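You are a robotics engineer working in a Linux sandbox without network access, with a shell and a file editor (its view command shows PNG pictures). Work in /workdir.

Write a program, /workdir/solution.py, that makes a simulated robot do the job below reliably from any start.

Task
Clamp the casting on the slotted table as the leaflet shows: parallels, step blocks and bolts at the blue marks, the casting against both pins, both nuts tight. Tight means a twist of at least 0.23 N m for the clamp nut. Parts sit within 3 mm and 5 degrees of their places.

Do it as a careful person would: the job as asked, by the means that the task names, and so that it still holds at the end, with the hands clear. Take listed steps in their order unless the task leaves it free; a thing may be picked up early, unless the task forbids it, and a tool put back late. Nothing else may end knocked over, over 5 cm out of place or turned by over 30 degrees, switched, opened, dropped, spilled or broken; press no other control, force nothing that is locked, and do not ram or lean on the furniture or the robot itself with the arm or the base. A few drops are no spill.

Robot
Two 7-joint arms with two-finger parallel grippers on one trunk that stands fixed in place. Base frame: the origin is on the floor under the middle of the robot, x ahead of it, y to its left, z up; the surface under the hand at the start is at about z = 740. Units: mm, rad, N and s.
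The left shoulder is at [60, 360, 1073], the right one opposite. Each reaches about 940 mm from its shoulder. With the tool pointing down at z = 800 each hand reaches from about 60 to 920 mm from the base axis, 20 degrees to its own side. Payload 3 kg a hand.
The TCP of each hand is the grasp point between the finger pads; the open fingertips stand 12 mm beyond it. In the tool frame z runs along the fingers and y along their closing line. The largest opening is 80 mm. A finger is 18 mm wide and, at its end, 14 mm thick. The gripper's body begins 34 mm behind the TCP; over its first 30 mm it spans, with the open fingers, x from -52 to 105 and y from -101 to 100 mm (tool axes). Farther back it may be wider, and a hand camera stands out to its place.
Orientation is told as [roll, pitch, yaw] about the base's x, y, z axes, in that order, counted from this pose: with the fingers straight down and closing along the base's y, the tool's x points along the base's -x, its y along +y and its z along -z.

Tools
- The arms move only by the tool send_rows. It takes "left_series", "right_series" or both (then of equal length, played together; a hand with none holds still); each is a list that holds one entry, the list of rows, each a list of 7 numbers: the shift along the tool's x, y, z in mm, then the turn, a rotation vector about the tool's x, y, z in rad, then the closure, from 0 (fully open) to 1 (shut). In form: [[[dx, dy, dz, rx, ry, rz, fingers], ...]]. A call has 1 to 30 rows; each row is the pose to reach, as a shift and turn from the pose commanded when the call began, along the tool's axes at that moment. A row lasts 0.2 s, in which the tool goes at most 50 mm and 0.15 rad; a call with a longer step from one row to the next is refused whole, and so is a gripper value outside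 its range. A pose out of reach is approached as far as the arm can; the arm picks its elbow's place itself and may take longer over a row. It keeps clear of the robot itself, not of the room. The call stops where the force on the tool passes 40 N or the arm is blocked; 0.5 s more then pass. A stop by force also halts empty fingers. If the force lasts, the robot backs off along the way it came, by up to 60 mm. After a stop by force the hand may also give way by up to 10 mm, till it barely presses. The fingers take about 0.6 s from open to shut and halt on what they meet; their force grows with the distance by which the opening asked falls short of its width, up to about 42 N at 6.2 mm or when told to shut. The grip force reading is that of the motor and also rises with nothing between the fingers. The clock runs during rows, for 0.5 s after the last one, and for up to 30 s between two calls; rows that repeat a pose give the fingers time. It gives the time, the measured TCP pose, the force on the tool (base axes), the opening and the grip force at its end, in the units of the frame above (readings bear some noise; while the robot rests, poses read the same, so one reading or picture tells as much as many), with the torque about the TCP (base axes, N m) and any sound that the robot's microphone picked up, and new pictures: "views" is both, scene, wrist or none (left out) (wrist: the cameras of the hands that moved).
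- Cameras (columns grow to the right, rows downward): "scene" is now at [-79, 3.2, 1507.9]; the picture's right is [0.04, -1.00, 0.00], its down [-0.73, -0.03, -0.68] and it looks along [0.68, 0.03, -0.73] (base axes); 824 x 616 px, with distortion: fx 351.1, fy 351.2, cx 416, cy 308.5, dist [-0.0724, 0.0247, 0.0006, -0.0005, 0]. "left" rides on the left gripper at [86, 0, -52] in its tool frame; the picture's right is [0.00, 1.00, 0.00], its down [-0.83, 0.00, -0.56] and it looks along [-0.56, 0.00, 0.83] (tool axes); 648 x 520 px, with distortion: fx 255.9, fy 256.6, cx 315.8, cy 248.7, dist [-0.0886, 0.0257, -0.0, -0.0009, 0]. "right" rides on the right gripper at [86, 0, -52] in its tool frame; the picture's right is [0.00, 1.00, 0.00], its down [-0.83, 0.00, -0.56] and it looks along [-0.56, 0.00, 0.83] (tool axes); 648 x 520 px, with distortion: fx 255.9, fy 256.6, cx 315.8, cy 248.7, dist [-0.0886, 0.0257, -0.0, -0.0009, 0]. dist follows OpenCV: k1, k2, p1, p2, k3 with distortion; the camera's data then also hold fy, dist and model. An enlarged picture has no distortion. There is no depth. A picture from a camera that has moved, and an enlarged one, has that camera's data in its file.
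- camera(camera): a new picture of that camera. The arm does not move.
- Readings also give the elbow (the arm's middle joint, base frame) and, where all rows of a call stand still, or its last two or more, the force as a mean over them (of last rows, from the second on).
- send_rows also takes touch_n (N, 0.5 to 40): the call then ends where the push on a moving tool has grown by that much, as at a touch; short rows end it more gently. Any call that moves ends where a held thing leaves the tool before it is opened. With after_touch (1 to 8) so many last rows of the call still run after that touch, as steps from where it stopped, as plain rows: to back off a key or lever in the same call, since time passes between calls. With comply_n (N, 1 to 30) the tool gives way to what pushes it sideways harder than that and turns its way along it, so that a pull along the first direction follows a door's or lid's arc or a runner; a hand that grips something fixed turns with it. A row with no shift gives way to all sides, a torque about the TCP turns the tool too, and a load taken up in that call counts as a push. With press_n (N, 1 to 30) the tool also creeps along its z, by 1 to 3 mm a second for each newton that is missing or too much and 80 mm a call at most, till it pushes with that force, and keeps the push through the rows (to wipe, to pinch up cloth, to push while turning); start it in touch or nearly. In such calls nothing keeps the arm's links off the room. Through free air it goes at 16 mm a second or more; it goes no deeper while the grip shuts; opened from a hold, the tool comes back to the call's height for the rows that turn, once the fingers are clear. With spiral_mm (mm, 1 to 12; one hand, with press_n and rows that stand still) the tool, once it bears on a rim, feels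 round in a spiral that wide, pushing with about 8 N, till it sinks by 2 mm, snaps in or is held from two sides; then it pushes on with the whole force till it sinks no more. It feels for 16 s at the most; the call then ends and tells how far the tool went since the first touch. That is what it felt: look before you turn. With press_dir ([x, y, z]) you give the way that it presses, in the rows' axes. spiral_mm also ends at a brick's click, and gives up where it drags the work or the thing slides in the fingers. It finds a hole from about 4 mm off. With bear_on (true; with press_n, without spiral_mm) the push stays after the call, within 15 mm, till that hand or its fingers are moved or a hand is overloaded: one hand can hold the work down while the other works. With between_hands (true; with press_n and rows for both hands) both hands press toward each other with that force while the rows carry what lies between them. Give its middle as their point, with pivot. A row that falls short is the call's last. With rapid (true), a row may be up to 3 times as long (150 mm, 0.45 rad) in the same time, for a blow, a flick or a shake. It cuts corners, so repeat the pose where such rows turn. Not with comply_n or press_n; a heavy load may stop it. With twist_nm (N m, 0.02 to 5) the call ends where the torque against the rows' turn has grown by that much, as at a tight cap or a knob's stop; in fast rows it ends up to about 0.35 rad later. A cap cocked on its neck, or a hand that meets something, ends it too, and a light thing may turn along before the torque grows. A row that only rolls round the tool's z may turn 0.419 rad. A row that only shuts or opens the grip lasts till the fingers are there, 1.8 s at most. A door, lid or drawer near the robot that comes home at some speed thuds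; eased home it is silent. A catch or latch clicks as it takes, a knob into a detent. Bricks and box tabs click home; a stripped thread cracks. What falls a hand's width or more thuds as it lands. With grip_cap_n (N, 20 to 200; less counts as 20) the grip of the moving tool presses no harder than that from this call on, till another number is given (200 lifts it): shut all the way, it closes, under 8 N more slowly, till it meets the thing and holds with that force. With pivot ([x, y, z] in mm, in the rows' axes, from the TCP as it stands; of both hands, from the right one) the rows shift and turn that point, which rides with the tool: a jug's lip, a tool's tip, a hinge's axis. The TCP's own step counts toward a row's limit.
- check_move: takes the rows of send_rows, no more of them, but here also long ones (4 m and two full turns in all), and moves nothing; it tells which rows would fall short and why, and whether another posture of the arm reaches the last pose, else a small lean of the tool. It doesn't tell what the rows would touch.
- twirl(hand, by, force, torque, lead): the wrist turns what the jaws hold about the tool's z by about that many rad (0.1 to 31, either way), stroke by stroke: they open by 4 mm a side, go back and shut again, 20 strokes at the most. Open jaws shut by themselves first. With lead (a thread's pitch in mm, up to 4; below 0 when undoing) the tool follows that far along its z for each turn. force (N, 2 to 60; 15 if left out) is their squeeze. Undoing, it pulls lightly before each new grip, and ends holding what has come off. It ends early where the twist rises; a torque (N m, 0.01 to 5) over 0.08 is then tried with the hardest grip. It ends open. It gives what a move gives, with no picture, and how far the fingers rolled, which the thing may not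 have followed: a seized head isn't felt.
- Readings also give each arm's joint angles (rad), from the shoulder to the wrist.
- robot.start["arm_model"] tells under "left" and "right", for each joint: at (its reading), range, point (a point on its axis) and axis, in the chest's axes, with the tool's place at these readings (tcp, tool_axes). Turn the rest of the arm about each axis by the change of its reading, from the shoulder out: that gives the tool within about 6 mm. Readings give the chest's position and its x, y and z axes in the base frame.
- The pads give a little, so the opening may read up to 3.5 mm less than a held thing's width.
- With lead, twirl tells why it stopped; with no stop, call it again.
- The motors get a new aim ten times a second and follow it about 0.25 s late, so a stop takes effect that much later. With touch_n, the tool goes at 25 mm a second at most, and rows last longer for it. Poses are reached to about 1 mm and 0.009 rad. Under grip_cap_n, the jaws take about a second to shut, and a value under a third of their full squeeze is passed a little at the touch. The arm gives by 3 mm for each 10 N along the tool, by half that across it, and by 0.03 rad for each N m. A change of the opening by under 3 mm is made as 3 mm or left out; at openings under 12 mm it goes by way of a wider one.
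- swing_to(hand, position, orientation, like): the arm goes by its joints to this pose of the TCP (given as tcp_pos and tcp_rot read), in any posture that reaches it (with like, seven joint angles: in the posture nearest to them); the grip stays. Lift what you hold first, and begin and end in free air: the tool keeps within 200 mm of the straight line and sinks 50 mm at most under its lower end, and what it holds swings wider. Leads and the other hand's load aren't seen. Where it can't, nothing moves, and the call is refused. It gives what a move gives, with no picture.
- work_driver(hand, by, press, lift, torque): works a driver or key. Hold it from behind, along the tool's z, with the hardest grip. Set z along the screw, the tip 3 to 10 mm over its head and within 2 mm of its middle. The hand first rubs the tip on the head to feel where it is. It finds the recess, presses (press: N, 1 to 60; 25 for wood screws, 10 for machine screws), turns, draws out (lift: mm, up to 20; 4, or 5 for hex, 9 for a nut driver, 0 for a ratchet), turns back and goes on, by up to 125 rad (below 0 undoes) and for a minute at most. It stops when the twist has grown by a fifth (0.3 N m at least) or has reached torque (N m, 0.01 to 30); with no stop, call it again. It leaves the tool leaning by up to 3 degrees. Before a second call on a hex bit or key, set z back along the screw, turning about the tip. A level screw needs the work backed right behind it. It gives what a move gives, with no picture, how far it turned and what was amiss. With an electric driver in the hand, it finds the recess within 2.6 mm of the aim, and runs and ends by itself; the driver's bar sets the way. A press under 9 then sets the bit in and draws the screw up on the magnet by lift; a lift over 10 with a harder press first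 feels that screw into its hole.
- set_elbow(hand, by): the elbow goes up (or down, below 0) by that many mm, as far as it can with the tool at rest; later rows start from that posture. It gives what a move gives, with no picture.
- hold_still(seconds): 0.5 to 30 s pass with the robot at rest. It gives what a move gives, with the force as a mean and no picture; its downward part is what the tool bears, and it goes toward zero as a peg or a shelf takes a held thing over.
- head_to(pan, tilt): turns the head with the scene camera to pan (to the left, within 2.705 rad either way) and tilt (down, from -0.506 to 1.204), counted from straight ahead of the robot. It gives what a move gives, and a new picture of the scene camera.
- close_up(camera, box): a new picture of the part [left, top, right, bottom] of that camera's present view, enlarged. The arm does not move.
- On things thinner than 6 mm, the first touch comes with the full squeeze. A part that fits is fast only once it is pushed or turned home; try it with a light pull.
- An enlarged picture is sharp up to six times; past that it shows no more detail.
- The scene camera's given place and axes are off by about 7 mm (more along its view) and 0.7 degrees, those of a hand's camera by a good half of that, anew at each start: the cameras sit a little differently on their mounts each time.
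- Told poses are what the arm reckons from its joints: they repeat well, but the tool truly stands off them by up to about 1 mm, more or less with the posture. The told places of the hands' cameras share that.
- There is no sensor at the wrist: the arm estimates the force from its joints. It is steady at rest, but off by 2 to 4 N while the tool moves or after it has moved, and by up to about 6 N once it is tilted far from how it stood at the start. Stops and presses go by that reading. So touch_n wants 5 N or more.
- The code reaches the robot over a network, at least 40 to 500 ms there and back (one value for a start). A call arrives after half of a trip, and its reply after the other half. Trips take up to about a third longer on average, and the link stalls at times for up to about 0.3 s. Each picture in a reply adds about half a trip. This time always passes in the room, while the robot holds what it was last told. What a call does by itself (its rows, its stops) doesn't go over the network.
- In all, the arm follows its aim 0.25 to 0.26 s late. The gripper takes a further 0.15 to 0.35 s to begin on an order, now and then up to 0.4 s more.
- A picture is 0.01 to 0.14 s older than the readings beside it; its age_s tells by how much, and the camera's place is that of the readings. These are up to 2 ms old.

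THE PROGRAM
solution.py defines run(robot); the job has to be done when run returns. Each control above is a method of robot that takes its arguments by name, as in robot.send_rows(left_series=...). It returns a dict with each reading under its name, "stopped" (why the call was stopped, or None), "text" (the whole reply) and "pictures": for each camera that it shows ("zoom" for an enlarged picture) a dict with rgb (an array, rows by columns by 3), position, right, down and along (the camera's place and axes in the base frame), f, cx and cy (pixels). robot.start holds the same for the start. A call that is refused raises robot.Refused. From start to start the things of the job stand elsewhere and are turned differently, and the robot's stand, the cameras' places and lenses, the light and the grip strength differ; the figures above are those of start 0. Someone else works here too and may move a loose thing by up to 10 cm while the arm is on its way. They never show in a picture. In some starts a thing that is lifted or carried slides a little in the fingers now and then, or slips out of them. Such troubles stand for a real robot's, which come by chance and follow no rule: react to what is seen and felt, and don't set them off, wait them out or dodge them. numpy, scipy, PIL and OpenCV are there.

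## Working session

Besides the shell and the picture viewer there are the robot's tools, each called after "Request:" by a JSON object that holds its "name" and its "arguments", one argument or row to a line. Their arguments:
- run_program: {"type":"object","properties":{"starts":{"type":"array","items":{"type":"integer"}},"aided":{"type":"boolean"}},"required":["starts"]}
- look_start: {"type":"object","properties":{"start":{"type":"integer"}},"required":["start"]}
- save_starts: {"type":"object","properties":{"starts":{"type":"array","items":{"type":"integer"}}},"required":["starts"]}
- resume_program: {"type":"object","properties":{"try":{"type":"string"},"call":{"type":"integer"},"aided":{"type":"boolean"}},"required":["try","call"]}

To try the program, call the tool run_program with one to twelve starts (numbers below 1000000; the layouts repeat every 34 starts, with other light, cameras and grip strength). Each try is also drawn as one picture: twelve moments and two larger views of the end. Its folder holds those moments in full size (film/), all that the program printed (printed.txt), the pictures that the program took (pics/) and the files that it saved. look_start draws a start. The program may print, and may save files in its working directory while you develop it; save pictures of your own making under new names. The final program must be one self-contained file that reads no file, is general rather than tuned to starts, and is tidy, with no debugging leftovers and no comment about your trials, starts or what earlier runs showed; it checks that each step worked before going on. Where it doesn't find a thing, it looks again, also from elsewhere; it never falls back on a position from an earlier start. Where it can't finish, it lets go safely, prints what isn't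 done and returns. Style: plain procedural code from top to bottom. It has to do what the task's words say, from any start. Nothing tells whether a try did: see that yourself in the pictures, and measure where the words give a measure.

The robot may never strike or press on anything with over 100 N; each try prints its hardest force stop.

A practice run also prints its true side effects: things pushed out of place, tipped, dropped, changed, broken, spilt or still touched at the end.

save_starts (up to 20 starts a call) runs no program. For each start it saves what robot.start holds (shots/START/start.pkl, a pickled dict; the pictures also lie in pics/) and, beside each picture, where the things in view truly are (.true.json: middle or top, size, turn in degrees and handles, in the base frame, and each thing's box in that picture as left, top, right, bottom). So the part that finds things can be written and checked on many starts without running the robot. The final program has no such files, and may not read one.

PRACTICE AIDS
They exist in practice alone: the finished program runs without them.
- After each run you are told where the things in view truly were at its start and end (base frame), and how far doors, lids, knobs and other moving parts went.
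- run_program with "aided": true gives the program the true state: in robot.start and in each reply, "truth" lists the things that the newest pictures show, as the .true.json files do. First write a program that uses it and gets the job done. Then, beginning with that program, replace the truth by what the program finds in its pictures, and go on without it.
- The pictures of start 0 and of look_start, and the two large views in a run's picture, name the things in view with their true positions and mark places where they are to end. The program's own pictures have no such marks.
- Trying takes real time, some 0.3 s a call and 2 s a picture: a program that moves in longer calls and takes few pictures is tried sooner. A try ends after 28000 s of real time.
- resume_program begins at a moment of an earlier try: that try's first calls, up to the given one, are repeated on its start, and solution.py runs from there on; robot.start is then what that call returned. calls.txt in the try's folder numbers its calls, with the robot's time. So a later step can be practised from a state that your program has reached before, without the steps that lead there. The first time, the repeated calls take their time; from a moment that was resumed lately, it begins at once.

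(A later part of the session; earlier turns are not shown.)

```bash
cd /workdir && cat src/30_motion.py src/40_plan.py
```

```text
# ---------------------------------------------------------------- room for the hands

def skin(shape, spacing):
    """Points all over a shape's surface."""
    points = []
    for piece in shape.pieces:
        for a, b, c in piece[ConvexHull(piece).simplices]:
            count = int(2 * max(norm(a - b), norm(b - c), norm(c - a)) / spacing) + 1
            u, v = np.array(np.triu_indices(count + 1))[:, :, None] / count
            points.append(a * u + b * (v - u) + c * (1 - v))
    points = np.vstack([shape.corners] + points)
    return points[np.unique(np.rint(points / spacing), axis=0, return_index=True)[1]]


FINGER_SKIN = np.vstack([FINGER.corners, skin(FINGER, 4.0)])
PALM_SKIN = np.vstack([PALM.corners, skin(PALM, 9.0)])
PALM_SKIN = np.vstack([PALM_SKIN[PALM_SKIN[:, 2] > -104], PALM_SKIN[PALM_SKIN[:, 2] <= -104][::8]])
MAP_CORNER, MAP_SIZE = np.array([150.0, -900.0]), np.array([1100, 1800])


def finger_poses(opening):
    return [turn("z", yaw) @ shift(y=opening / 2) for yaw in (0, 180)]


def finger_points(opening):
    return np.vstack([apply(pose, FINGER_SKIN) for pose in finger_poses(opening)])


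def hand_points(opening):
    return np.vstack([finger_points(opening), PALM_SKIN])


def height_map(things):
    """The height of the bench and these things over each square millimetre."""
    heights = np.full(MAP_SIZE, BENCH_Z, np.float32)
    for shape, pose in things:
        for piece, faces in zip(shape.pieces, shape.planes):
            corners, faces = apply(pose, piece), faces @ inv(pose)
            low = np.clip(corners[:, :2].min(0) - MAP_CORNER, 0, MAP_SIZE).astype(int)
            high = np.clip(corners[:, :2].max(0) - MAP_CORNER + 2, 0, MAP_SIZE).astype(int)
            window = np.s_[low[0]:high[0], low[1]:high[1]]
            cells = np.moveaxis(np.mgrid[window], 0, -1) + MAP_CORNER
            rising = faces[:, 2] >= 0
            cuts = -(cells @ faces[:, :2].T + faces[:, 3]) / (faces[:, 2] + np.where(rising, 1e-6, -1e-6))
            top, bottom = cuts[..., rising].min(-1), cuts[..., ~rising].max(-1)
            heights[window] = np.maximum(heights[window], np.where(top > bottom, top, 0))
    return heights


def cells_of(points):
    """Where points lie on a map of the bench, as an index."""
    cells = np.clip((points[..., :2] - (MAP_CORNER - 0.5)).astype(int), 0, MAP_SIZE - 1)
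    return cells[..., 0], cells[..., 1]


def headroom(heights, points):
    """How far the lowest of the points stays above the height map."""
    return (points[..., 2] - heights[cells_of(points)]).min(-1)


def on_table(points, margin=0.0):
    """Whether points lie over the table's top."""
    offsets = (np.asarray(points)[..., :2] - job.table[:2, 3]) @ job.table[:2, :2]
    return np.all(abs(offsets) < np.array([70, 115]) + margin, -1)


def parts_about(*but):
    """The parts whose places are known, as (shape, pose) pairs."""
    return [(SHAPES[part.kind], part.pose) for part in job.parts if not any(part is other for other in (job.held, *but))]


def table_and_parts(*but):
    return [(TABLE, job.table)] + parts_about(*but)


def hand_in_view(view):
    if view.tool is None:
        return []
    return [(FINGER, view.tool @ pose) for pose in finger_poses(view.opening)] + view.load


def in_the_way(view, others=(), margin=1.0):
    """What may hide an edge in a view, as (shape, pose, margin) triples."""
    return ([(shape, pose, margin) for shape, pose in hand_in_view(view)]
            + [(TRAY_BOARD, pose, -2.5) for pose in job.trays.values()]
            + [(shape, pose, -0.4) for shape, pose in others])


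def strain(hand, tools):
    """How awkward tool poses are for an arm; 100 or more is beyond it."""
    x, y, z, position = np.moveaxis(tools[..., :3, :], -1, 0)
    back = job.shoulders[hand] - (position - 207 * z)
    across, aside, along = (np.sum(back * axis, -1) for axis in (x, y, z))
    stretch = np.hypot(np.hypot(across, aside) - 88, along)
    roll = np.degrees(np.arctan2(aside, across))
    near_stop = abs(wrap(roll + 45 * HANDS[hand]))
    return (6 * ramp(stretch, 660, 712) + 100 * (stretch > 712) + abs(roll) / 90
            + 5 * ramp(near_stop, 115, 150) + 100 * (near_stop > 150))


# ---------------------------------------------------------------- moving

def command(name, **arguments):
    """Call the robot and keep its readings."""
    try:
        reply = getattr(job.robot, name)(**arguments)
    except job.robot.Refused as refusal:
        raise Trouble(f"{name} was refused: {refusal}") from None
    if "left_tcp_pos" in reply:
        job.readings = reply
    return reply


def tool_of(hand):
    attitude = Rotation.from_euler("xyz", job.readings[hand + "_tcp_rot"]).as_matrix()
    return pose_of(job.readings[hand + "_tcp_pos"], attitude) @ POINTING_DOWN


def opening_of(hand):
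    return job.readings[hand + "_gripper_width"]


def rows_for(hand, poses):
    moves = inv(tool_of(hand)) @ np.array(poses)
    rows = np.c_[moves[:, :3, 3], Rotation.from_matrix(moves[:, :3, :3]).as_rotvec(),
                 np.full(len(moves), job.closure[hand])]
    return {hand + "_series": [rows.round(5).tolist()]}


def follow(hand, poses, **options):
    """Go through the poses, a row for each; tells whether something stopped the hand."""
    for first in range(0, len(poses), 30):
        reply = command("send_rows", **rows_for(hand, poses[first:first + 30]), **options)
        if job.held and (opening_of(hand) < 3 or "left the tool" in str(reply["stopped"])):
            lost, job.held = job.held, None
            forget(lost)
            raise Trouble(f"the {lost.kind} slipped out")
        if reply["stopped"]:
            return True
    return False


def route(hand, start, end, step=35.0, turn_step=7.0):
    """Poses on a straight line, the tool turning the way that its last joint allows."""
    ends = []
    for pose in (start, end):
        lean = aligning(-UP, pose[:3, 2])
        yaw = bearing(-(inv(lean) @ pose)[:3, 0])
        middle = bearing(pose[:3, 3] - job.shoulders[hand]) - 45 * HANDS[hand]
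        ends.append(np.r_[pose[:3, 3], np.degrees(cv2.Rodrigues(lean[:3, :3])[0][:, 0]), middle + wrap(yaw - middle)])
    change = ends[1] - ends[0]
    count = int(max(norm(change[:3]) / step, (norm(change[3:6]) + abs(change[6])) / turn_step)) + 1
    return [shift(*way[:3]) @ turn(unit(way[3:6]), norm(way[3:6])) @ turn("z", way[6]) @ POINTING_DOWN
            for way in np.linspace(*ends, count + 1)[1:]]


def move(hand, target, step=20.0, **options):
    """Go straight to a pose; tells whether something stopped the hand."""
    return follow(hand, route(hand, tool_of(hand), target, step), **options)


def feel(hand, target, step, touch):
    """Go gently to a pose unless something is in the way; tells whether something is.

    The force reading jumps when the arm changes direction, so a touch counts only if it repeats.
    """
    stops = []
    while move(hand, target, step, touch_n=touch):
        stops.append(tool_of(hand)[:3, 3])
        if len(stops) > 3 or len(stops) > 1 and norm(stops[-1] - stops[-2]) < 1:
            return True
    return False


def roll(hand, angle, step, **options):
    """Roll the hand about its own axis, clockwise from above; tells whether something stopped it."""
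    angles = np.linspace(0, angle, int(abs(angle) / step) + 2)[1:]
    return follow(hand, [tool_of(hand) @ turn("z", part) for part in angles], **options)


def rise(hand, height):
    move(hand, shift(z=height) @ tool_of(hand), 12.0)


def set_fingers(hand, opening):
    job.closure[hand] = float(np.clip(1 - opening / 80, 0, 1))
    command("send_rows", **rows_for(hand, [tool_of(hand)]))


def way_over(hand, start, end, points, heights):
    """Poses that lead from start to end over everything in between."""
    probes = np.array([start] + route(hand, start, end, 8.0, 3.0))
    room = headroom(heights, points @ probes[:, :3, :3].transpose(0, 2, 1) + probes[:, None, :3, 3])
    cruise = np.max(probes[:, 2, 3] - room + 14, initial=0.0, where=room < 14)
    above = [shift(z=max(0.0, cruise - pose[2, 3])) @ pose for pose in (start, end)]
    step = 25.0 if job.held else 35.0
    return (route(hand, start, above[0], 15.0) + [above[0]] + route(hand, *above, step)
            + [above[1]] + route(hand, above[1], end, 15.0))


def travel(hand, target):
    """Take a hand, and what it holds, to a pose."""
    points = hand_points(opening_of(hand))
    if job.held:
        points = np.vstack([points, apply(job.hold, SHAPES[job.held.kind].points)])
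    heights = grown(height_map(furniture() + parts_about()), 6)
    for _ in range(2):
        if follow(hand, way_over(hand, tool_of(hand), target, points, heights)):
            raise Trouble(f"the {hand} hand was stopped on its way")
        miss = inv(target) @ tool_of(hand)
        if norm(miss[:3, 3]) < 4 and np.trace(miss) > 3.997:
            return
    raise Trouble(f"the {hand} hand did not get there")


def park(hand):
    """Take a hand up and out to its own side, and bring its elbow back upright."""
    rest = shift(530, 520 * HANDS[hand], 1090) @ POINTING_DOWN
    if norm(tool_of(hand) - rest) > 10:
        travel(hand, rest)
        heading = np.radians(bearing(rest[:3, 3] - job.shoulders[hand]))
        command("swing_to", hand=hand, position=rest[:3, 3].tolist(), orientation=[0, 0, 0],
                like=[-heading, -0.1, 0, 2.1, 0, 1.1, -heading])


def take_over(hand):
    """Make this the working hand; the other makes way."""
    if job.working != hand:
        park(job.working)
    job.working = hand


def within_reach(hand, stations):
    """Ask the robot whether the hand can go through these poses."""
    take_over(hand)
    poses = []
    for start, end in zip([tool_of(hand)] + stations, stations):
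        poses += route(hand, start, end, 300.0, 50.0)
    return "fall short" not in command("check_move", **rows_for(hand, poses[:30]))["text"]


# ---------------------------------------------------------------- looking

def picture_of(hand, point, radius):
    """An enlarged view of what lies within so many mm of a point."""
    lens = job.robot.start["pictures"][hand]
    seen = apply(inv(tool_of(hand) @ job.mounts[hand] @ job.mount_error.get(hand, np.eye(4))), point)
    matrix = np.array([[lens["f"], 0, lens["cx"]], [0, lens["fy"], lens["cy"]], [0, 0, 1]])
    middle = cv2.projectPoints(seen[None], np.zeros(3), np.zeros(3), matrix, np.array(lens["dist"], float))[0].ravel()
    size = np.array(lens["rgb"].shape[1::-1])
    half = size * np.clip(radius * lens["f"] / seen[2] / size[1], 0.085, 0.5)
    middle = np.clip(middle, half, size - half)
    picture = command("close_up", camera=hand, box=[int(edge) for edge in np.r_[middle - half, middle + half]])
    view = make_view(picture["pictures"]["zoom"], hand)
    view.tool, view.opening = tool_of(hand), opening_of(hand)
    return view


def looking_pose(hand, point, distance, azimuth, elevation, aside):
    """The tool pose that shows a point from a direction, so many degrees clear of the picture's middle."""
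    mount = job.mounts[hand]
    sight = turn("y", aside)[:3, :3] @ mount[:3, 2]
    attitude = turn("z", azimuth) @ turn("y", elevation - 90 + angle_between(sight, UP)) @ POINTING_DOWN
    return shift(*point - apply(attitude, mount[:3, 3] + distance * sight)) @ attitude


def look_at(hand, point, distance, radius, directions):
    """Views of a point from as near to each (azimuth, elevation) as the arm gets."""
    heights, points = grown(height_map(furniture() + parts_about()), 10), hand_points(opening_of(hand))
    ahead = bearing(point - job.shoulders[hand])
    aside = np.clip(np.degrees(np.arctan2(radius, distance)) - 14, 0, 14)
    views = []
    for azimuth, elevation in directions:
        offers = [(abs(swing) / 12 + abs(dip) / 6 + back / 25,
                   looking_pose(hand, point, distance + back, ahead + azimuth + swing, elevation + dip, aside))
                  for swing in range(-75, 76, 15) for dip in (10, 0, -10, -20, -30) for back in (0, 50, 120, 220)]
        offers = sorted(((cost + strain(hand, pose), pose) for cost, pose in offers), key=lambda offer: offer[0])
        clear = [pose for cost, pose in offers if cost < 100 and headroom(heights, apply(pose, points)) > 20]
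        pose = next((pose for pose in clear[:5] + clear[5::8] if within_reach(hand, [pose])), None)
        if pose is None:
            raise Trouble(f"the {hand} hand finds no place to look from")
        travel(hand, pose)
        views.append(picture_of(hand, point, radius))
    return views


# ---------------------------------------------------------------- choosing a grip

# Where the pads may squeeze a part: the axis along which they close, and the box between them.
# A box without length stands for a cylinder, which may be taken from any side.
PINCHES = {
    "parallel": [(axis, (-37.9, 37.9, -4.9, 4.9, 0, 18)) for axis in range(3)],
    "casting": [(1, (-42, 42, -25.9, 25.9, 0, 24)), (2, (-15, 15, -15, 15, 0, 33)), (1, (0, 0, -16.8, 16.8, 24, 33))],
    "block": [(1, (-12, 24, -12, 12, 0, 28)), (1, (0, 24, -12, 12, 0, 42)), (0, (-24, 24, -12, 12, 0, 14)),
              (0, (-12, 24, -12, 12, 14, 28)), (0, (0, 24, -12, 12, 28, 42))],
    "strap": [(1, (-30, 39, -13, 13, 0, 13)), (2, (8, 39, -13, 13, 0, 13))],
    "pin": [(1, (0, 0, -7.2, 7.2, 13, 45))],
    "bolt": [(1, (0, 0, -4.9, 4.9, 8, 86))],
    "washer": [(1, (0, 0, -12.4, 12.4, 0, 5))],
    "nut": [(1, (0, 0, -14.2, 14.2, 4, 16))],
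}
# The turns about its middle that leave a part looking the same.
SYMMETRIES = {
    "parallel": [turn("z", yaw) @ turn("x", roll) for yaw in (0, 180) for roll in (0, 180)],
    "casting": [turn("z", yaw) for yaw in (0, 180)],
    "block": [np.eye(4)],
    "strap": [np.eye(4)],
    "pin": [turn("z", yaw) for yaw in range(0, 360, 15)],
    "bolt": [turn("z", yaw) for yaw in range(0, 360, 90)],
    "washer": [turn("z", yaw) @ turn("x", roll) for yaw in range(0, 360, 15) for roll in (0, 180)],
    "nut": [turn("z", yaw) for yaw in range(0, 360, 15)],
}
# The sides that may be up when a part is put down on the way, by how many quarter turns they leave.
STAGES = {
    "parallel": [[(0, 0, 1), (0, 0, -1)], [(0, 1, 0), (0, -1, 0)]],
    "casting": [[(0, 0, 1)], [(1, 0, 0), (-1, 0, 0)], [(0, 1, 0), (0, -1, 0), (0, 0, -1)]],
    "block": [[(0, 0, 1)], [(0, 1, 0), (0, -1, 0), (-1, 0, 0)]],
    "strap": [[(0, 0, 1)], [(-1, 0, 0)], [(0, 1, 0), (0, -1, 0), (0, 0, -1)]],
    "pin": [[(0, 0, 1)], [(1, 0, 0), (-1, 0, 0)]],
    "bolt": [[(0, 0, 1)], [(1, 0, 0), (-1, 0, 0)]],
    "washer": [[(0, 0, 1), (0, 0, -1)]],
    "nut": [[(0, 0, 1)], [(1, 0, 0), (-1, 0, 0)]],
}
# From how steep a tilt a part settles by itself onto the side that it is put down on.
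SETTLING = {"parallel": 12, "casting": 12, "block": 15, "strap": 12, "pin": 0, "bolt": 0, "washer": 30, "nut": 28}


def lookalikes(kind, pose):
    return [pose @ turned_about(np.eye(4), SHAPES[kind].centre, symmetry) for symmetry in SYMMETRIES[kind]]


def ways_to_grip(part):
    """The attitudes in which the hand may come at a part, each with its pad contact; all in the part's frame."""
    up, ways = part.pose[2, :3], []
    level = 0.0 if part.kind == "bolt" and up[2] > 0.9 else bearing(up)
    for axis, limits in PINCHES[part.kind]:
        low, high = np.reshape(limits, (3, 2)).T.astype(float)
        width, cylinder = high[axis] - low[axis], low[0] == high[0]
        low[axis] = high[axis] = (low[axis] + high[axis]) / 2
        face = np.stack(np.meshgrid(*[np.linspace(a, b, int(b - a) + 1) for a, b in zip(low, high)]), -1).reshape(-1, 3)
        for spin in range(0, 360, 15) if cylinder else (0, 180):
            closing = apply(turn("z", level + spin), np.eye(3)[1]) if cylinder else np.eye(3)[axis] * (1 - spin / 90)
            if abs(closing @ up) > 0.45:
                continue
            down = unit(closing * (closing @ up) - up)
            square = [side * sign for side in np.eye(3) for sign in (1, -1) if abs(side @ closing) < 0.01]
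            nearest = max(square, key=lambda side: side @ down)
            if cylinder and nearest @ down < 0.71:
                nearest = np.cross(closing, UP)
            for pitch in range(0, 360, 5):
                approach = apply(turn(closing, pitch), nearest)
                if approach @ up < -0.57:
                    ways.append(Record(axes=np.c_[np.cross(closing, approach), closing, approach], face=face,
                                       width=width, cylinder=cylinder, spots=None))
    return ways


def clear_spots(way, part, maps):
    """The places for the TCP at which a way to grip has a good hold and room, with their costs and openings."""
    shape = SHAPES[part.kind]
    face, balance = way.face @ way.axes, shape.balance @ way.axes
    middle = np.clip(shape.balance, way.face.min(0), way.face.max(0)) @ way.axes
    spots = np.array([middle + [x, 0, z] for x in (0, -3, 3, -6, 6, -9, 9, -13, 13, -18, 18, -25, 25)
                      for z in np.arange(-60, 12, 1.0 if way.width > 60 or part.kind == "washer" else 1.5)])
    spots = spots[(spots[:, 2] > face[:, 2].min() - 10) & (spots[:, 2] < face[:, 2].min() + 32)]
    on_pad = face - spots[:, None]
    touch = ramp(np.minimum(9 - abs(on_pad[..., 0]), 9.25 - abs(on_pad[..., 2] - 2.75)), 0, 4 if way.cylinder else 2)
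    area = touch.sum(1) * (12 if way.cylinder else 1) + 1e-6
    lever = (touch @ face / (touch.sum(1)[:, None] + 1e-6) - balance) * [1, 0, 1] @ way.axes.T
    sideways = norm(np.cross(lever, part.pose[2, :3]), axis=1) + norm(lever[:, :2], axis=1)
    costs = 50 / np.sqrt(area) + 0.15 * sideways + 0.03 * norm(lever, axis=1)
    costs += way.cylinder * 0.3 * abs(on_pad[..., 0].mean(1)) * abs(way.axes[2, 2])
    best = np.argsort(costs)[:160]
    best = best[area[best] > 16]
    spots, costs = spots[best] @ way.axes.T, costs[best]
    tools = apply(part.pose, spots), part.pose[:3, :3] @ way.axes
    costs += crowding(maps.bare, *tools, finger_points(way.width)) + crowding(maps.full, *tools, PALM_SKIN)
    spots, costs, tools = spots[costs < 100], costs[costs < 100], (tools[0][costs < 100], tools[1])
    openings = np.minimum(way.width + np.array([12, 20, 6]), 80)
    extra = np.array([crowding(maps.full, *tools, finger_points(opening)) + cost
                      for opening, cost in zip(openings, (0, 0.3, 1.5))])
    costs += extra.min(0) + 2 * (way.width > 70)
    return spots[costs < 100], costs[costs < 100], openings[extra.argmin(0)][costs < 100]


def crowding(maps, positions, axes, points):
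    """The cost of the points' nearness to things, for each position of the tool; 100 is a collision."""
    points = np.float32(points @ axes.T) + np.float32(positions[:, None])
    tight, wide = (headroom(heights, points) for heights in maps)
    return 100 * (tight < 0.7) + 1.5 * ramp(-tight, -2.5, -0.7) + 1.5 * ramp(-wide, -2.5, 0)


def plan_move(part, goals, final=False):
    """The easiest way for either hand to take a part and set it in one of the goal poses, or None."""
    bare = height_map(furniture() + parts_about(part))
    full = np.maximum(bare, height_map([(SHAPES[part.kind], part.pose)]))
    maps = Record(bare=(grown(bare, 1), grown(bare, 3)), full=(grown(full, 1), np.maximum(full, grown(bare, 3))))
    ways = [way for way in ways_to_grip(part) if not (final and way.cylinder and part.kind == "casting")]
    steepest = 4 if final and part.kind == "nut" else 55
    if not ways:
        return None
    grips = np.array([pose_of(way.face.mean(0), way.axes) for way in ways])
    picks, places = part.pose @ grips, np.array(goals)[:, None] @ grips
    leans = [angle_between(tools[..., :3, 2], -UP) for tools in (picks, places)]
    fixed = (leans[0] / 22) ** 2 + (leans[1] / 18) ** 2 + 100 * (leans[1] > steepest) + 100 * (abs(places[..., 2, 1]) > 0.3)
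    effort = np.array([fixed + strain(hand, picks) + strain(hand, places) + 0.5 * (hand != job.working)
                       + 3 * ramp(-HANDS[hand] * picks[:, 1, 3], 0, 250) for hand in HANDS])
    plans = []
    for index in np.argsort(effort, axis=None)[:1500]:
        side, goal, number = np.unravel_index(index, effort.shape)
        way, cost = ways[number], effort[side, goal, number]
        if cost >= 100 or len(plans) >= 40:
            break
        if way.spots is None:
            way.spots, way.costs, way.openings = clear_spots(way, part, maps)
        if len(way.spots):
            tools = apply(goals[goal], way.spots), goals[goal][:3, :3] @ way.axes
            costs = cost + way.costs + crowding(maps.bare, *tools, hand_points(min(way.width + 4, 80)))
            costs += np.minimum(3, crowding(maps.bare, *tools, finger_points(min(way.width + 19, 80))))
            best = costs.argmin()
            if costs[best] < 100:
                plans.append(Record(cost=costs[best], hand=list(HANDS)[side], goal=goals[goal], width=way.width,
                                    tool=pose_of(way.spots[best], way.axes), opening=way.openings[best]))
    for plan in sorted(plans, key=lambda plan: plan.cost)[:20]:
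        pick, place = part.pose @ plan.tool, plan.goal @ plan.tool
        if within_reach(plan.hand, [shift(z=60) @ pick, pick, shift(z=60) @ pick, shift(z=60) @ place, place]):
            return plan
    return None


def free_spots(part):
    """Level places with much room around them, in easy reach of both hands; the best first."""
    heights = height_map(furniture() + parts_about(part))
    uneven = grown(heights, 1) - grown(heights, -1) > 1
    room = cv2.distanceTransform(job.bench * ~(uneven | (heights > BENCH_Z + 13)), cv2.DIST_L2, 3)
    cells = np.argwhere(room[::10, ::10] > SHAPES[part.kind].radius + 18) * 10
    spots = np.c_[cells + MAP_CORNER, heights[tuple(cells.T)]]
    reach = np.max([norm(spots[:, :2] - shoulder[:2], axis=1) for shoulder in job.shoulders.values()], 0)
    costs = np.maximum(reach, 640) - 2 * np.minimum(room[tuple(cells.T)], 80) + 0.1 * norm(spots - part.pose[:3, 3], axis=1)
    chosen = []
    while len(chosen) < 3 and len(spots) and costs.min() < np.inf:
        chosen.append(spots[costs.argmin()])
        costs[norm(spots - chosen[-1], axis=1) < 90] = np.inf
    return chosen


def poses_on(spot, kind, up, yaws):
    """Poses in which a part rests on a spot, with one of its directions up."""
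    shape = SHAPES[kind]
    attitude = turn("x", 180) if up[2] < -0.999 else aligning(up, UP)
    resting = shift(z=-apply(attitude, shape.corners - shape.centre)[:, 2].min()) @ attitude @ shift(*-shape.centre)
    return [shift(*spot) @ turn("z", yaw) @ resting for yaw in yaws]


def plan_stopover(part):
    """A move to a free spot that leaves a part nearer to upright, or at least turned and easier to get at."""
    now, spots = part.pose[2, :3], free_spots(part)
    for ups in STAGES[part.kind] + [[now]]:
        if part.kind in ROUND and ups[0][2] == 0:
            ups = apply(turn("z", bearing(now)), ups)
        gaps = angle_between(np.array(ups), now)
        tilts = {0, SETTLING[part.kind] * (gaps.min() > 45)}
        for spot in spots:
            offers = []
            for tilt in tilts:
                goals = [goal for up in np.array(ups, float)
                         for goal in poses_on(spot, part.kind, apply(turn(unit(np.cross(up, now)), tilt), up), range(0, 360, 15))]
                if gaps.min() < 20 and ups[0][2] < 1:
                    goals = [goal for goal in goals if abs(bearing((goal @ inv(part.pose))[:3, 0]) - 90) < 45]
                plan = plan_move(part, goals)
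                if plan:
                    offers.append((plan.cost + tilt / 6, plan))
            if offers:
                return min(offers, key=lambda offer: offer[0])[1]
    raise Trouble(f"no way to get hold of the {part.kind}")
```

```bash
cd /workdir && sed -n 1,330p src/50_job.py
```

```text
# ---------------------------------------------------------------- keeping track of the bench

def centre_of(part):
    return apply(part.pose, SHAPES[part.kind].centre)


def add_part(kind, pose, grade):
    job.parts.append(Record(kind=kind, pose=pose, grade=grade, step=None, tight=None))


def forget(part):
    job.parts = [other for other in job.parts if other is not part]


def loose_parts():
    return [part for part in job.parts if not part.step]


def missing_kinds():
    """A kind for each part that has not been seen for sure."""
    sure = [part.kind for part in job.parts if part.step or part.grade > 0.55]
    return [kind for kind in SHAPES for _ in range(2 - (kind == "casting") - sure.count(kind))]


def in_full_view(part, view):
    points, eye = apply(part.pose, SHAPES[part.kind].points), view.camera[:3, 3]
    clear = in_picture(view, project(view, points))
    for shape, pose, margin in in_the_way(view, table_and_parts(part)):
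        clear &= ~hidden_by(shape, apply(inv(pose), points), apply(inv(pose), eye), margin)
    return clear.mean() > 0.65


def take_stock(views, focus=None):
    """Bring the list of loose parts up to date with these views; a doubtful part may prove to be of another kind."""
    for view in views:
        mark_foreground(view)
    for part in loose_parts():
        if part is not focus and not all(in_full_view(part, view) for view in views):
            continue
        others = table_and_parts(part)
        spots = centre_of(part)[:2] + np.mgrid[-15:15.1:2.5, -15:15.1:2.5].reshape(2, -1).T
        if part is focus:
            offers = [(part.kind, *search_part(part.kind, views, spots, others, [part.pose]))]
        else:
            offers = [(part.kind, *fit_part(part.kind, part.pose, views, others))]
        if offers[0][2] < 0.75:
            offers += [(kind, *search_part(kind, views, spots, others)) for kind in dict.fromkeys(missing_kinds())]
        kind, pose, grade = max(offers, key=lambda offer: offer[2] + 0.05 * (offer[0] == part.kind))
        part.kind, part.pose, part.grade = kind, settled(kind, pose, views[-1]), grade
        if grade < 0.4:
            forget(part)
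    for kind, pose, grade in find_parts(views, missing_kinds(), parts_about()):
        add_part(kind, settled(kind, pose, views[-1]), grade)


def survey(point, swing=0):
    """Take stock of a wide piece of the bench. Where a tray belongs, that is looked for first."""
    hand = nearer_hand(point)
    views = look_at(hand, point, 440, 260, [(swing - 15 * HANDS[hand], 82), (swing + 20 * HANDS[hand], 58)])
    note_bench(views)
    if norm(point - beside_table(0, 300 * HANDS[hand])) > 60 or find_tray(hand, views):
        take_stock(views)


def beside_table(x, y):
    return job.table[:3, 3] + [x - 15, y, -30]


def get_bearings():
    """Find the table, calibrate the hand cameras on it, then find the leaflet, the trays and the parts."""
    for hand in HANDS:
        park(hand)
    for pan, tilt in ((0.0, 0.82), (0.25, 0.9), (-0.25, 0.75)):
        table, score = table_from_marks(make_view(command("head_to", pan=pan, tilt=tilt)["pictures"]["scene"], "scene"))
        if score < 0.15:
            continue
        job.table = table
        views = [view for hand in HANDS
                 for view in look_at(hand, table[:3, 3], 250, 115, [(0, 45), (-55, 60), (55, 60)])]
        if calibrate_cameras(views):
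            break
    else:
        raise Trouble("the slotted table was not found")
    learn_mat_colour(views)
    for hand in reversed(HANDS):
        if job.leaflet is None:
            find_leaflet(look_at(hand, beside_table(245, 0), 520, 300, [(0, 55)])[0])
        for swing in (0, 35, -35):
            if hand not in job.trays:
                survey(beside_table(0, 300 * HANDS[hand]), swing)


def nearer_hand(point):
    return min(HANDS, key=lambda hand: norm(point - job.shoulders[hand]) - 60 * (hand == job.working))


def look_closely(part):
    hand = nearer_hand(centre_of(part))
    return look_at(hand, centre_of(part), 210, 85, [(40 * HANDS[hand], 52), (-30 * HANDS[hand], 66)])


def find_loose_part(kind, side):
    """A part of this kind, seen from close by: one that lies on the table, or else one from this side of it."""
    places = ((0, 300), (-85, 0), (0, -300), (0, 0), (130, 0), (0, 550), (0, -550), (-200, 250), (-200, -250))
    looks = [(x, y * side, swing) for swing in (0, 50, -50) for x, y in places]
    for _ in range(40):
        offers = [part for part in loose_parts() if part.kind == kind]
        if offers:
            part = max(offers, key=lambda part: on_table(centre_of(part)) + min(part.grade, 0.6)
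                       + 0.1 * np.tanh(side * (part.pose[1, 3] - job.table[1, 3]) / 200))
            point = centre_of(part)
            take_stock(look_closely(part), part)
            for part in loose_parts():
                if part.kind == kind and norm(centre_of(part) - point) < 20:
                    return part
        elif looks:
            x, y, swing = looks.pop(0)
            if x or y:
                survey(beside_table(x, y), swing)
            else:
                inspect_table(swing)
    raise Trouble(f"no {kind} was found")


# ---------------------------------------------------------------- taking and setting down

def in_slot(part):
    return part.kind == "bolt" and on_table(part.pose[:3, 3]) and part.pose[2, 2] > 0.95 and part.pose[2, 3] < job.table[2, 3] - 10


def pick_up(part, plan):
    """Check from above that the part is still there, take it and lift it."""
    hand, shape, others = plan.hand, SHAPES[part.kind], table_and_parts(part)
    set_fingers(hand, plan.opening)
    travel(hand, shift(z=45) @ part.pose @ plan.tool)
    view = picture_of(hand, centre_of(part), shape.radius + 20)
    pose, share = fit_shape(shape, part.pose, [view], (2, 1.5, 1, 1), (1, 1, 0.5, 1, 1, 1.5),
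                            others=lambda view: in_the_way(view, others))
    if share < 0.35:
        raise Trouble(f"the {part.kind} is not where it was")
    part.pose = settled(part.kind, pose, view)
    for height, step in ((24, 10), (12, 4), (0, 2.5)):
        if feel(hand, shift(z=height) @ part.pose @ plan.tool, step, 8):
            raise Trouble(f"the fingers met something at the {part.kind}")
    set_fingers(hand, 0)
    if not -3.8 < opening_of(hand) - plan.width < 1.5:
        set_fingers(hand, plan.opening)
        raise Trouble(f"the fingers did not close on the {part.kind}")
    job.held, job.grip, job.hold = part, plan, inv(plan.tool)
    if not in_slot(part) and feel(hand, shift(z=25) @ tool_of(hand), 3.0, 15):
        let_go(hand)
        raise Trouble(f"the {part.kind} did not come free")


def measure_hold(view):
    """Find how the held part sits in the fingers; it may have slid since it was taken."""
    shape, axes = SHAPES[job.held.kind], view.tool[:3, :3]
    tilted = [view.tool @ turn("y", tilt) @ job.hold for tilt in np.arange(-30, 30.1, 2)]
    slides = np.mgrid[-12:12.1:0.8, -0.8:0.9:0.8, -8:16.1:0.8].reshape(3, -1).T @ axes.T
    fingers = in_the_way(view, margin=0.3)
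    starts = [view.tool @ job.hold] + likely_poses(shape, tilted, slides, view, fingers, 8)
    fits = [fit_shape(shape, start, [view], reaches, (0.7, 0.5, 0.7, 0.5, 1.5, 0.5), axes, lambda _: fingers)
            for start in starts for reaches in ((1.2, 1, 0.7, 0.5), (3, 2, 1.2, 0.7, 0.5))]
    pose, share = max(fits, key=lambda fit: fit[1] - np.minimum(misplacement(job.held.kind, fit[0], starts[0]), 4)
                      @ [0.008, 0.005])
    if share < 0.4:
        raise Trouble(f"the {job.held.kind} cannot be made out in the fingers")
    job.hold = inv(view.tool) @ pose
    view.load = [(shape, pose)]
    return share


def measure_table(views):
    """The motion that takes the table from where it is reckoned to be to where these views show it."""
    others = parts_about()
    table, share = fit_shape(TABLE, job.table, views, (2.5, 2, 1.5, 1, 0.7), (1.5, 1.5, 1, 0.3, 0.3, 0.5),
                             others=lambda view: in_the_way(view, others))
    if share < 0.35:
        raise Trouble("the table is not where it was")
    return table @ inv(job.table)


def held_pose(hand):
    return tool_of(hand) @ job.hold


def carry(hand, pose, step=5.0, touch=8.0):
    """Move the held part straight to a pose; tells whether it met something."""
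    return feel(hand, pose @ inv(job.hold), step, touch)


def line_up(hand, pose):
    """Bring the held part exactly to a pose in free air."""
    for height in (3.0, 1.5, 0.5, 0.0):
        if carry(hand, shift(z=height) @ pose):
            raise Trouble(f"the {job.held.kind} met something")
        if height < 2 and norm((held_pose(hand) - pose)[:2, 3]) < 0.2:
            break


def lower(hand, goal, step=0.7):
    """Lower the held part till it touches; gives its height above the goal."""
    carry(hand, shift(z=-6) @ goal, step, 6.0)
    return held_pose(hand)[2, 3] - goal[2, 3]


def let_go(hand, gap=4.0):
    """Open the fingers by so much on each side of the held part."""
    job.held.pose = held_pose(hand)
    job.held = None
    set_fingers(hand, job.grip.width + 2 * gap)


def hover_over(hand, goal, height):
    """Hold the part above its goal, and give the goal as the hand's camera shows it."""
    travel(hand, shift(z=height) @ goal @ inv(job.hold))
    view = picture_of(hand, apply(goal, SHAPES[job.held.kind].centre) + [0, 0, height / 2], 55)
    measure_hold(view)
    return measure_table([view]) @ goal, view


def set_down(hand, goal, gap=4.0):
    """Stand the held part on what is under its goal."""
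    line_up(hand, shift(z=3) @ goal)
    if lower(hand, goal) > 3:
        raise Trouble(f"something is under the {job.held.kind}")
    let_go(hand, gap)


def stop_over(part):
    """Take a part to a free spot, where it is out of the way and nearer to upright."""
    plan = plan_stopover(part)
    pick_up(part, plan)
    travel(plan.hand, shift(z=20) @ plan.goal @ inv(job.hold))
    measure_hold(picture_of(plan.hand, apply(held_pose(plan.hand), SHAPES[part.kind].centre), 50))
    set_down(plan.hand, plan.goal)
    rise(plan.hand, 45)


def put_aside(hand):
    """Stand the held part on a free spot, the way up that it was to go."""
    part, heights = job.held, grown(height_map(furniture() + parts_about()), 2)
    attitude = pose_of(axes=job.grip.goal[:3, :3])
    foot = apply(attitude, SHAPES[part.kind].corners)[:, 2].min()
    goals = [shift(*spot) @ turn("z", yaw) @ shift(z=-foot) @ attitude for spot in free_spots(part) for yaw in range(0, 360, 30)]
    for goal in sorted(goals, key=lambda goal: strain(hand, goal @ inv(job.hold))):
        tool = goal @ inv(job.hold)
        if headroom(heights, apply(tool, hand_points(job.grip.width + 19))) > -8 and within_reach(hand, [tool]):
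            travel(hand, shift(z=35) @ tool)
            break
    lower(hand, shift(z=-200) @ held_pose(hand), 2.0)
    let_go(hand)


# ---------------------------------------------------------------- seeing whether parts sit in their places

def misplacement(kind, pose, goal):
    """How far a part is from its goal, in mm and degrees."""
    shape = SHAPES[kind]
    poses = np.array(lookalikes(kind, pose))
    turns = angle_between(poses[:, :3, 2], goal[:3, 2])
    if kind not in ROUND:
        turns = np.maximum(turns, angle_between(poses[:, :3, 0], goal[:3, 0]))
    return norm(apply(pose, shape.centre) - apply(goal, shape.centre)), turns.min()


def sits_in_place(part, step, views, slack=0.0):
    """Measure a part near a step's place against the table as the same views show it, and judge it."""
    shape, others, local = SHAPES[part.kind], table_and_parts(part), measure_table(views)
    seated = min(lookalikes(part.kind, local @ job.table @ step.pose), key=lambda pose: norm(pose - part.pose))
    turned = [turned_about(seated, apply(seated, shape.centre), turn("z", yaw))
              for yaw in ([0] if part.kind in ROUND else range(-12, 13, 3))]
    shifts = np.mgrid[-12:12.1, -12:12.1, 0:1].reshape(3, -1).T
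    starts = [seated] + likely_poses(shape, turned, shifts, views[0], in_the_way(views[0], others), 3)
    fits = [fit_shape(shape, start, views, reaches, (2, 2, 0.2, 0.3, 0.3, 3), others=lambda view: in_the_way(view, others))
            for start in starts for reaches in ((3, 2, 1.5, 1, 0.7), (1, 1, 0.7))]
    pose, share = max(fits, key=lambda fit: fit[1] - 0.015 * min(misplacement(part.kind, fit[0], seated)[0], 5))
    if share < 0.4:
        return False
    part.pose = inv(local) @ pose
    distance, angle = misplacement(part.kind, pose, seated)
    return distance < LIMITS.get(part.kind, 2.2) + slack and angle < 3.2 + 2 * slack


def check_placed(hand, part, step, grip):
    """Rise from the grip in which a part was let go, and see whether it sits in its place."""
    move(hand, shift(z=45) @ grip, 12.0)
    return sits_in_place(part, step, [picture_of(hand, centre_of(part), 60)])


def lying_on(step):
    """The parts that have to come off, the topmost last, before a step can be done again."""
    above = [part for part in job.parts if part.step and part.kind == NEXT_LAYER.get(step.kind)
             and part.step.pose[1, 3] * step.pose[1, 3] >= 0]
    return above + [higher for part in above for higher in lying_on(part.step)]


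def inspect_table(swing=0):
    """Look the table over: has it moved, has a part left its place, has a lost one fallen on it?"""
    views = look_at(job.working, job.table[:3, 3] + 20 * UP, 270, 135, [(swing - 35, 55), (swing + 35, 55)])
    placed = [part for part in job.parts if part.step]
    others = parts_about()
    fits = [fit_shape(TABLE, start, views, reaches, (8, 8, 0.01, 0.01, 0.01, 3), others=lambda view: in_the_way(view, others))
            for start in (job.table, table_from_marks(views[0])[0]) if start is not None
            for reaches in ((2, 1.5, 1), (10, 6, 4, 2, 1.5, 1))]
    table, share = max(fits, key=lambda fit: fit[1])
    if share > 0.4:
        for part in placed:
            part.pose = table @ inv(job.table) @ part.pose
        job.table = table
    for part in placed:
        above = lying_on(part.step)
        if above and part.kind not in ("casting", "block", "strap"):
            continue
        if not (sits_in_place(part, part.step, views, 0.5) or sits_in_place(part, part.step, look_closely(part), 0.5)):
            print(f"The {part.step.name} seems to be out of its place.")
            if all(other.kind != "nut" for other in [part] + above):
                part.step, part.grade = None, 0.5
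    take_stock(views)
    for kind in missing_kinds():
        if found := find_on_table(kind, views):
            add_part(kind, *found)


# ---------------------------------------------------------------- putting each kind of part in its place

def feel_into_place(hand, goal, mouth):
    """Start the held part into a hole, or over a bolt, that it meets at the height of mouth above the goal."""
```

```bash
cd /workdir && sed -n 330,640p src/50_job.py
```

```text
    """Start the held part into a hole, or over a bolt, that it meets at the height of mouth above the goal."""
    line_up(hand, shift(z=mouth + 2) @ goal)
    if carry(hand, shift(z=mouth - 5) @ goal, 0.5, 6.0):
        down = -tool_of(hand)[2, :3]
        command("send_rows", **rows_for(hand, [tool_of(hand)] * 5), press_n=8, spiral_mm=2.5, press_dir=down.tolist())
        goal = shift(*(held_pose(hand) - goal)[:2, 3]) @ goal
    return goal


def place_block(hand, goal, step):
    set_down(hand, hover_over(hand, goal, 14)[0])


def place_parallel(hand, goal, step):
    """Opening fingers spring wide, so beside the other parallel it is set down short and pushed into place."""
    part, inward = job.held, -job.table[:3, 0] * np.sign(step.pose[0, 3])
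    goal, _ = hover_over(hand, goal, 14)
    if job.grip.width > 12 or not any(other.step for other in job.parts):
        return set_down(hand, goal)
    set_down(hand, shift(*-8 * inward) @ goal, 2.0)
    distance = (goal - part.pose)[:3, 3] @ inward
    gap = (opening_of(hand) - 10) / 2
    start = tool_of(hand)
    for reach in (distance - 1, distance + gap, distance):
        feel(hand, shift(*reach * inward) @ start, 1.0, 8)
    part.pose = shift(*distance * inward) @ part.pose


def place_pin(hand, goal, step):
    goal, _ = hover_over(hand, goal, 26)
    if lower(hand, feel_into_place(hand, goal, 12), 1.0) > 2.5:
        raise Trouble("the pin does not go into its hole")
    let_go(hand)


def place_casting(hand, goal, step):
    """Set the casting down just short of the pins, then push it against them with the near finger."""
    forward = job.table[:3, 0]
    set_down(hand, shift(*-1.2 * forward) @ hover_over(hand, goal, 24)[0])
    start = tool_of(hand)
    if not feel(hand, shift(*14 * forward) @ start, 0.5, 6):
        raise Trouble("the casting does not come up against the pins")
    move(hand, shift(*forward) @ start)


def enter_slot(hand, goal, step):
    """Feel the table's top with the held bolt's head, then slide the head into the slot from the front."""
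    forward, outward = job.table[:3, 0], job.table[:3, 1] * np.sign(step.pose[1, 3])
    on_top = shift(*(-55 * forward + 22 * outward + 19 * UP))
    goal, _ = hover_over(hand, on_top @ goal, 12)
    line_up(hand, shift(z=2.5) @ goal)
    height = lower(hand, goal, 0.4)
    if abs(height) > 2.5:
        raise Trouble("the bolt does not meet the table's top")
    goal = shift(z=height + 0.75) @ inv(on_top) @ goal
    mouth = shift(*-84 * forward) @ goal
    rise(hand, 6)
    carry(hand, shift(z=25) @ mouth)
    for side, up in ((0, 0), (0, 0.5), (0, -0.5), (0.6, 0), (-0.6, 0)):
        offset = shift(*(side * outward + up * UP))
        line_up(hand, offset @ mouth)
        if not carry(hand, shift(*18 * forward) @ offset @ mouth, 1.0, 7.0) and not carry(hand, offset @ goal, 3.0, 14.0):
            return
        carry(hand, offset @ mouth, 3.0, 20.0)
    raise Trouble("the bolt does not go into its slot")


def place_bolt(hand, goal, step):
    """Slide the bolt to its mark; if it is then seen a little off, take it again and slide it on."""
    bolt, forward = job.held, job.table[:3, 0]
    if in_slot(bolt):
        carry(hand, shift(*forward * ((goal - bolt.pose)[:3, 3] @ forward)) @ held_pose(hand), 3.0, 14.0)
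    else:
        enter_slot(hand, goal, step)
    grip = tool_of(hand)
    let_go(hand)
    check_placed(hand, bolt, step, grip)
    miss = (goal - bolt.pose)[:3, 3] @ forward
    if 0.9 < abs(miss) < 5 and not feel(hand, grip, 5.0, 8):
        set_fingers(hand, 0)
        feel(hand, shift(*miss * forward) @ tool_of(hand), 0.5, 14)
        set_fingers(hand, 18)


def over_bolt(hand, goal):
    """Look at the bolt past the held part; gives the goal as seen, and the way from there to the bolt's top."""
    bolt = min((part for part in job.parts if part.kind == "bolt" and part.step), key=lambda part: norm(centre_of(part) - goal[:3, 3]))
    mouth = apply(bolt.pose, [0, 0, 87])[2] - goal[2, 3]
    tool = goal @ inv(job.hold)
    overhang = np.max((apply(goal, SHAPES[job.held.kind].corners) - centre_of(bolt)) @ tool[:3, 0])
    aside = shift(*-unit(tool[:3, 0] * [1, 1, 0]) * max(0.0, overhang - 10))
    seen, view = hover_over(hand, aside @ goal, mouth + 14)
    local = seen @ inv(aside @ goal)
    others = table_and_parts(bolt)
    pose, share = fit_shape(SHAPES["bolt"], local @ bolt.pose, [view], (3, 2, 1.5, 1, 0.7, 0.5), (1.5, 0.7, 0.1, 0.3, 0.3, 0.1),
                            job.table[:3, :3], lambda view: in_the_way(view, others))
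    if share < 0.25:
        raise Trouble("the bolt is not where it was")
    goal = local @ goal
    return goal, np.r_[(apply(pose, [0, 0, 87]) - goal[:3, 3])[:2], mouth]


def place_strap(hand, goal, step):
    goal, top = over_bolt(hand, goal)
    forward = job.table[:3, 0]
    if lower(hand, feel_into_place(hand, shift(*forward * (top @ forward)) @ goal, top[2]), 1.0) > 2.5:
        raise Trouble("the strap does not go down over the bolt")
    let_go(hand)


def place_washer(hand, goal, step):
    """The fingertips reach below the washer, so it is let go before they touch the strap."""
    goal, top = over_bolt(hand, goal)
    goal = feel_into_place(hand, shift(*top[:2]) @ goal, top[2])
    if carry(hand, shift(z=3.5) @ goal, 1.0, 6.0) and held_pose(hand)[2, 3] > goal[2, 3] + 6:
        raise Trouble("the washer does not go down over the bolt")
    let_go(hand)


def place_nut(hand, goal, step):
    """Set the nut on its bolt, turn it back a little, then forward, and try it with a light pull."""
    goal, top = over_bolt(hand, goal)
    line_up(hand, shift(*top + 2 * UP) @ goal)
    if abs(lower(hand, shift(*top) @ goal, 0.5) + 0.8) > 2.5:
        raise Trouble("the nut does not meet the bolt's top")
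    start, axis = tool_of(hand), held_pose(hand)[:3, 3]
    follow(hand, [turned_about(start, axis, turn("z", angle)) for angle in range(6, 61, 6)])
    follow(hand, [shift(z=-PITCH * angle / 360) @ turned_about(start, axis, turn("z", 60 - angle))
                  for angle in range(6, 181, 6)], twist_nm=0.7)
    start = tool_of(hand)
    if not feel(hand, shift(z=9) @ start, 0.5, 7):
        raise Trouble("the nut has not caught the thread")
    move(hand, start)
    nut = job.held
    let_go(hand)
    nut.pose = shift(*top[:2]) @ goal


def stroke(hand, start, angle, step, twist):
    """Grip the nut anew and turn it by an angle; tells whether the twist grew by so much on the way.

    The open hand makes the first degrees, so that the wrist's own friction does not count as twist.
    """
    move(hand, start @ turn("z", -5))
    move(hand, start)
    set_fingers(hand, 0)
    if not 24 < opening_of(hand) < 30:
        set_fingers(hand, 38)
        forget(slack_nuts()[0])
        raise Trouble("the nut is not on its bolt")
    stopped = roll(hand, angle, step, twist_nm=twist)
    set_fingers(hand, 38)
    roll(hand, -angle_between(tool_of(hand)[:3, 0], start[:3, 0]), 22)
    return stopped


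def tighten(nut):
    """Run a nut down, stroke by stroke, till it stands the twist that is asked."""
    hand, point = job.working, nut.pose[:3, 3] + 18 * UP
    start = shift(*point) @ turn("z", bearing(point - job.shoulders[hand]) - 45 * HANDS[hand] + 85) @ POINTING_DOWN
    set_fingers(hand, 38)
    if norm(tool_of(hand)[:3, 3] - point) > 15:
        travel(hand, shift(z=25) @ start)
    tight = any(stroke(hand, start, 170, 15, TWIST) and all(stroke(hand, start, 45, 1.5, TWIST) for _ in range(2))
                for _ in range(20))
    if not check_placed(hand, nut, nut.step, start) and not tight:
        nut.step = None
        raise Trouble("the nut does not go down its bolt")
    nut.tight = tight


# ---------------------------------------------------------------- the job

# The leaflet's steps: a kind of part, its place on the table, and how it gets there.
STEPS = [Record(kind=kind, name=name, pose=pose, place=place) for kind, name, pose, place in (
    ("parallel", "back parallel", shift(14.3) @ turn("z", 90), place_parallel),
    ("parallel", "front parallel", shift(-14.3) @ turn("z", 90), place_parallel),
    ("pin", "right pin", shift(33, -30, -12), place_pin),
    ("pin", "left pin", shift(33, 30, -12), place_pin),
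    ("casting", "casting", shift(0, 0, 18) @ turn("z", 90), place_casting),
    ("bolt", "left bolt", shift(0, 60, -19), place_bolt),
    ("bolt", "right bolt", shift(0, -60, -19), place_bolt),
    ("block", "right step block", shift(-12, -99), place_block),
    ("block", "left step block", shift(-12, 99), place_block),
    ("strap", "left strap", shift(0, 69, 42) @ turn("z", 90), place_strap),
    ("strap", "right strap", shift(0, -69, 42) @ turn("z", -90), place_strap),
    ("washer", "right washer", shift(0, -60, 55), place_washer),
    ("washer", "left washer", shift(0, 60, 55), place_washer),
    ("nut", "left nut", shift(0, 60, 60), place_nut),
    ("nut", "right nut", shift(0, -60, 60), place_nut))]
NEXT_LAYER = {"parallel": "casting", "pin": "casting", "casting": "strap", "bolt": "strap", "block": "strap",
              "strap": "washer", "washer": "nut"}
LIMITS = {"washer": 3.0, "nut": 3.0}        # these can only sit where their bolt is


def do_step(step):
    """Bring a part to a step's place; one that lies badly is first put down in a better way."""
    park(job.working)
    part = find_loose_part(step.kind, np.sign(step.pose[1, 3]) or -1)
    goal = job.table @ step.pose
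    distance, angle = misplacement(part.kind, part.pose, goal)
    if step.kind == "nut" and distance < 9 and angle < 4:
        part.step, part.pose = step, goal
    elif step.kind != "casting" and distance < 4 and angle < 5 and sits_in_place(part, step, look_closely(part)):
        part.step = step
    else:
        spare = shift(z=2.5 * (step.kind == "washer"))
        plan = plan_move(part, lookalikes(step.kind, spare @ goal), final=True)
        if plan is None:
            return stop_over(part)
        pick_up(part, plan)
        step.place(plan.hand, inv(spare) @ plan.goal, step)
        if step.kind != "nut" and not check_placed(plan.hand, part, step, part.pose @ inv(job.hold)):
            raise Trouble(f"the {step.name} does not sit in its place")
        part.step = step


def steps_left():
    return [step for step in STEPS if not any(part.step is step for part in job.parts)]


def slack_nuts():
    return [part for part in job.parts if part.kind == "nut" and part.step and part.tight is None]


def go_on():
    """Do the next thing: tighten a nut, clear what is in the next step's way, or take that step."""
    if slack_nuts():
        return tighten(slack_nuts()[0])
    step = steps_left()[0]
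    for part in lying_on(step):
        part.step, part.grade = None, 0.6
    strays = [part for part in loose_parts() if on_table(centre_of(part)) and not in_slot(part)]
    if [part.kind for part in strays] in ([], [step.kind]):
        return do_step(step)
    part = max(strays, key=lambda part: centre_of(part)[2])
    take_stock(look_closely(part), part)
    if any(part is other for other in job.parts):
        stop_over(part)


def release():
    """Put down what the working hand holds, and get it clear."""
    hand = job.working
    if job.held and not feel(hand, shift(z=30) @ tool_of(hand), 3.0, 15):
        put_aside(hand)
    elif job.held:
        let_go(hand)
    rise(hand, 45)


def work():
    """Go through the steps. After a mishap, see how things lie now and carry on from there."""
    mishap, inspected = None, False
    for _ in range(70):
        try:
            if mishap is not None:
                release()
                survey(np.r_[np.clip(mishap[:2], (450, -500), (800, 500)), BENCH_Z])
                inspect_table()
                mishap = None
            elif steps_left() or slack_nuts():
                go_on()
                inspected = False
            elif inspected:
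                return
            else:
                inspect_table()
                inspected = True
        except Trouble as trouble:
            print(f"Mishap: {trouble}.")
            mishap = tool_of(job.working)[:3, 3]
    raise Trouble("too many mishaps")


def begin(robot):
    start = robot.start
    job.robot, job.readings, job.working = robot, start, "right"
    job.closure = {hand: 0.0 for hand in HANDS}
    job.table = job.leaflet = job.held = None
    job.bench = np.zeros(MAP_SIZE, np.uint8)
    job.parts, job.trays, job.mount_error, job.mat_colour, job.wood_colour = [], {}, {}, {}, {}
    chest = pose_of(start["chest position"], np.transpose(start["chest axes"]))
    job.shoulders = {hand: apply(chest, start["arm_model"][hand]["point"][1]) for hand in HANDS}
    job.mounts = {hand: inv(tool_of(hand)) @ make_view(start["pictures"][hand], hand).told for hand in HANDS}


def run(robot):
    begin(robot)
    try:
        get_bearings()
        work()
    except Trouble as trouble:
        print(f"Giving up: {trouble}.")
    try:
        release()
        park(job.working)
    except Trouble as trouble:
        print(f"The hand is not clear: {trouble}.")
    undone = [f"the {step.name} is not in its place" for step in steps_left()]
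    undone += [f"the {part.step.name} may not be tight" for part in job.parts
               if part.kind == "nut" and part.step and not part.tight]
    print("Not done: " + "; ".join(undone) + "." if undone else "The casting is clamped.")
```

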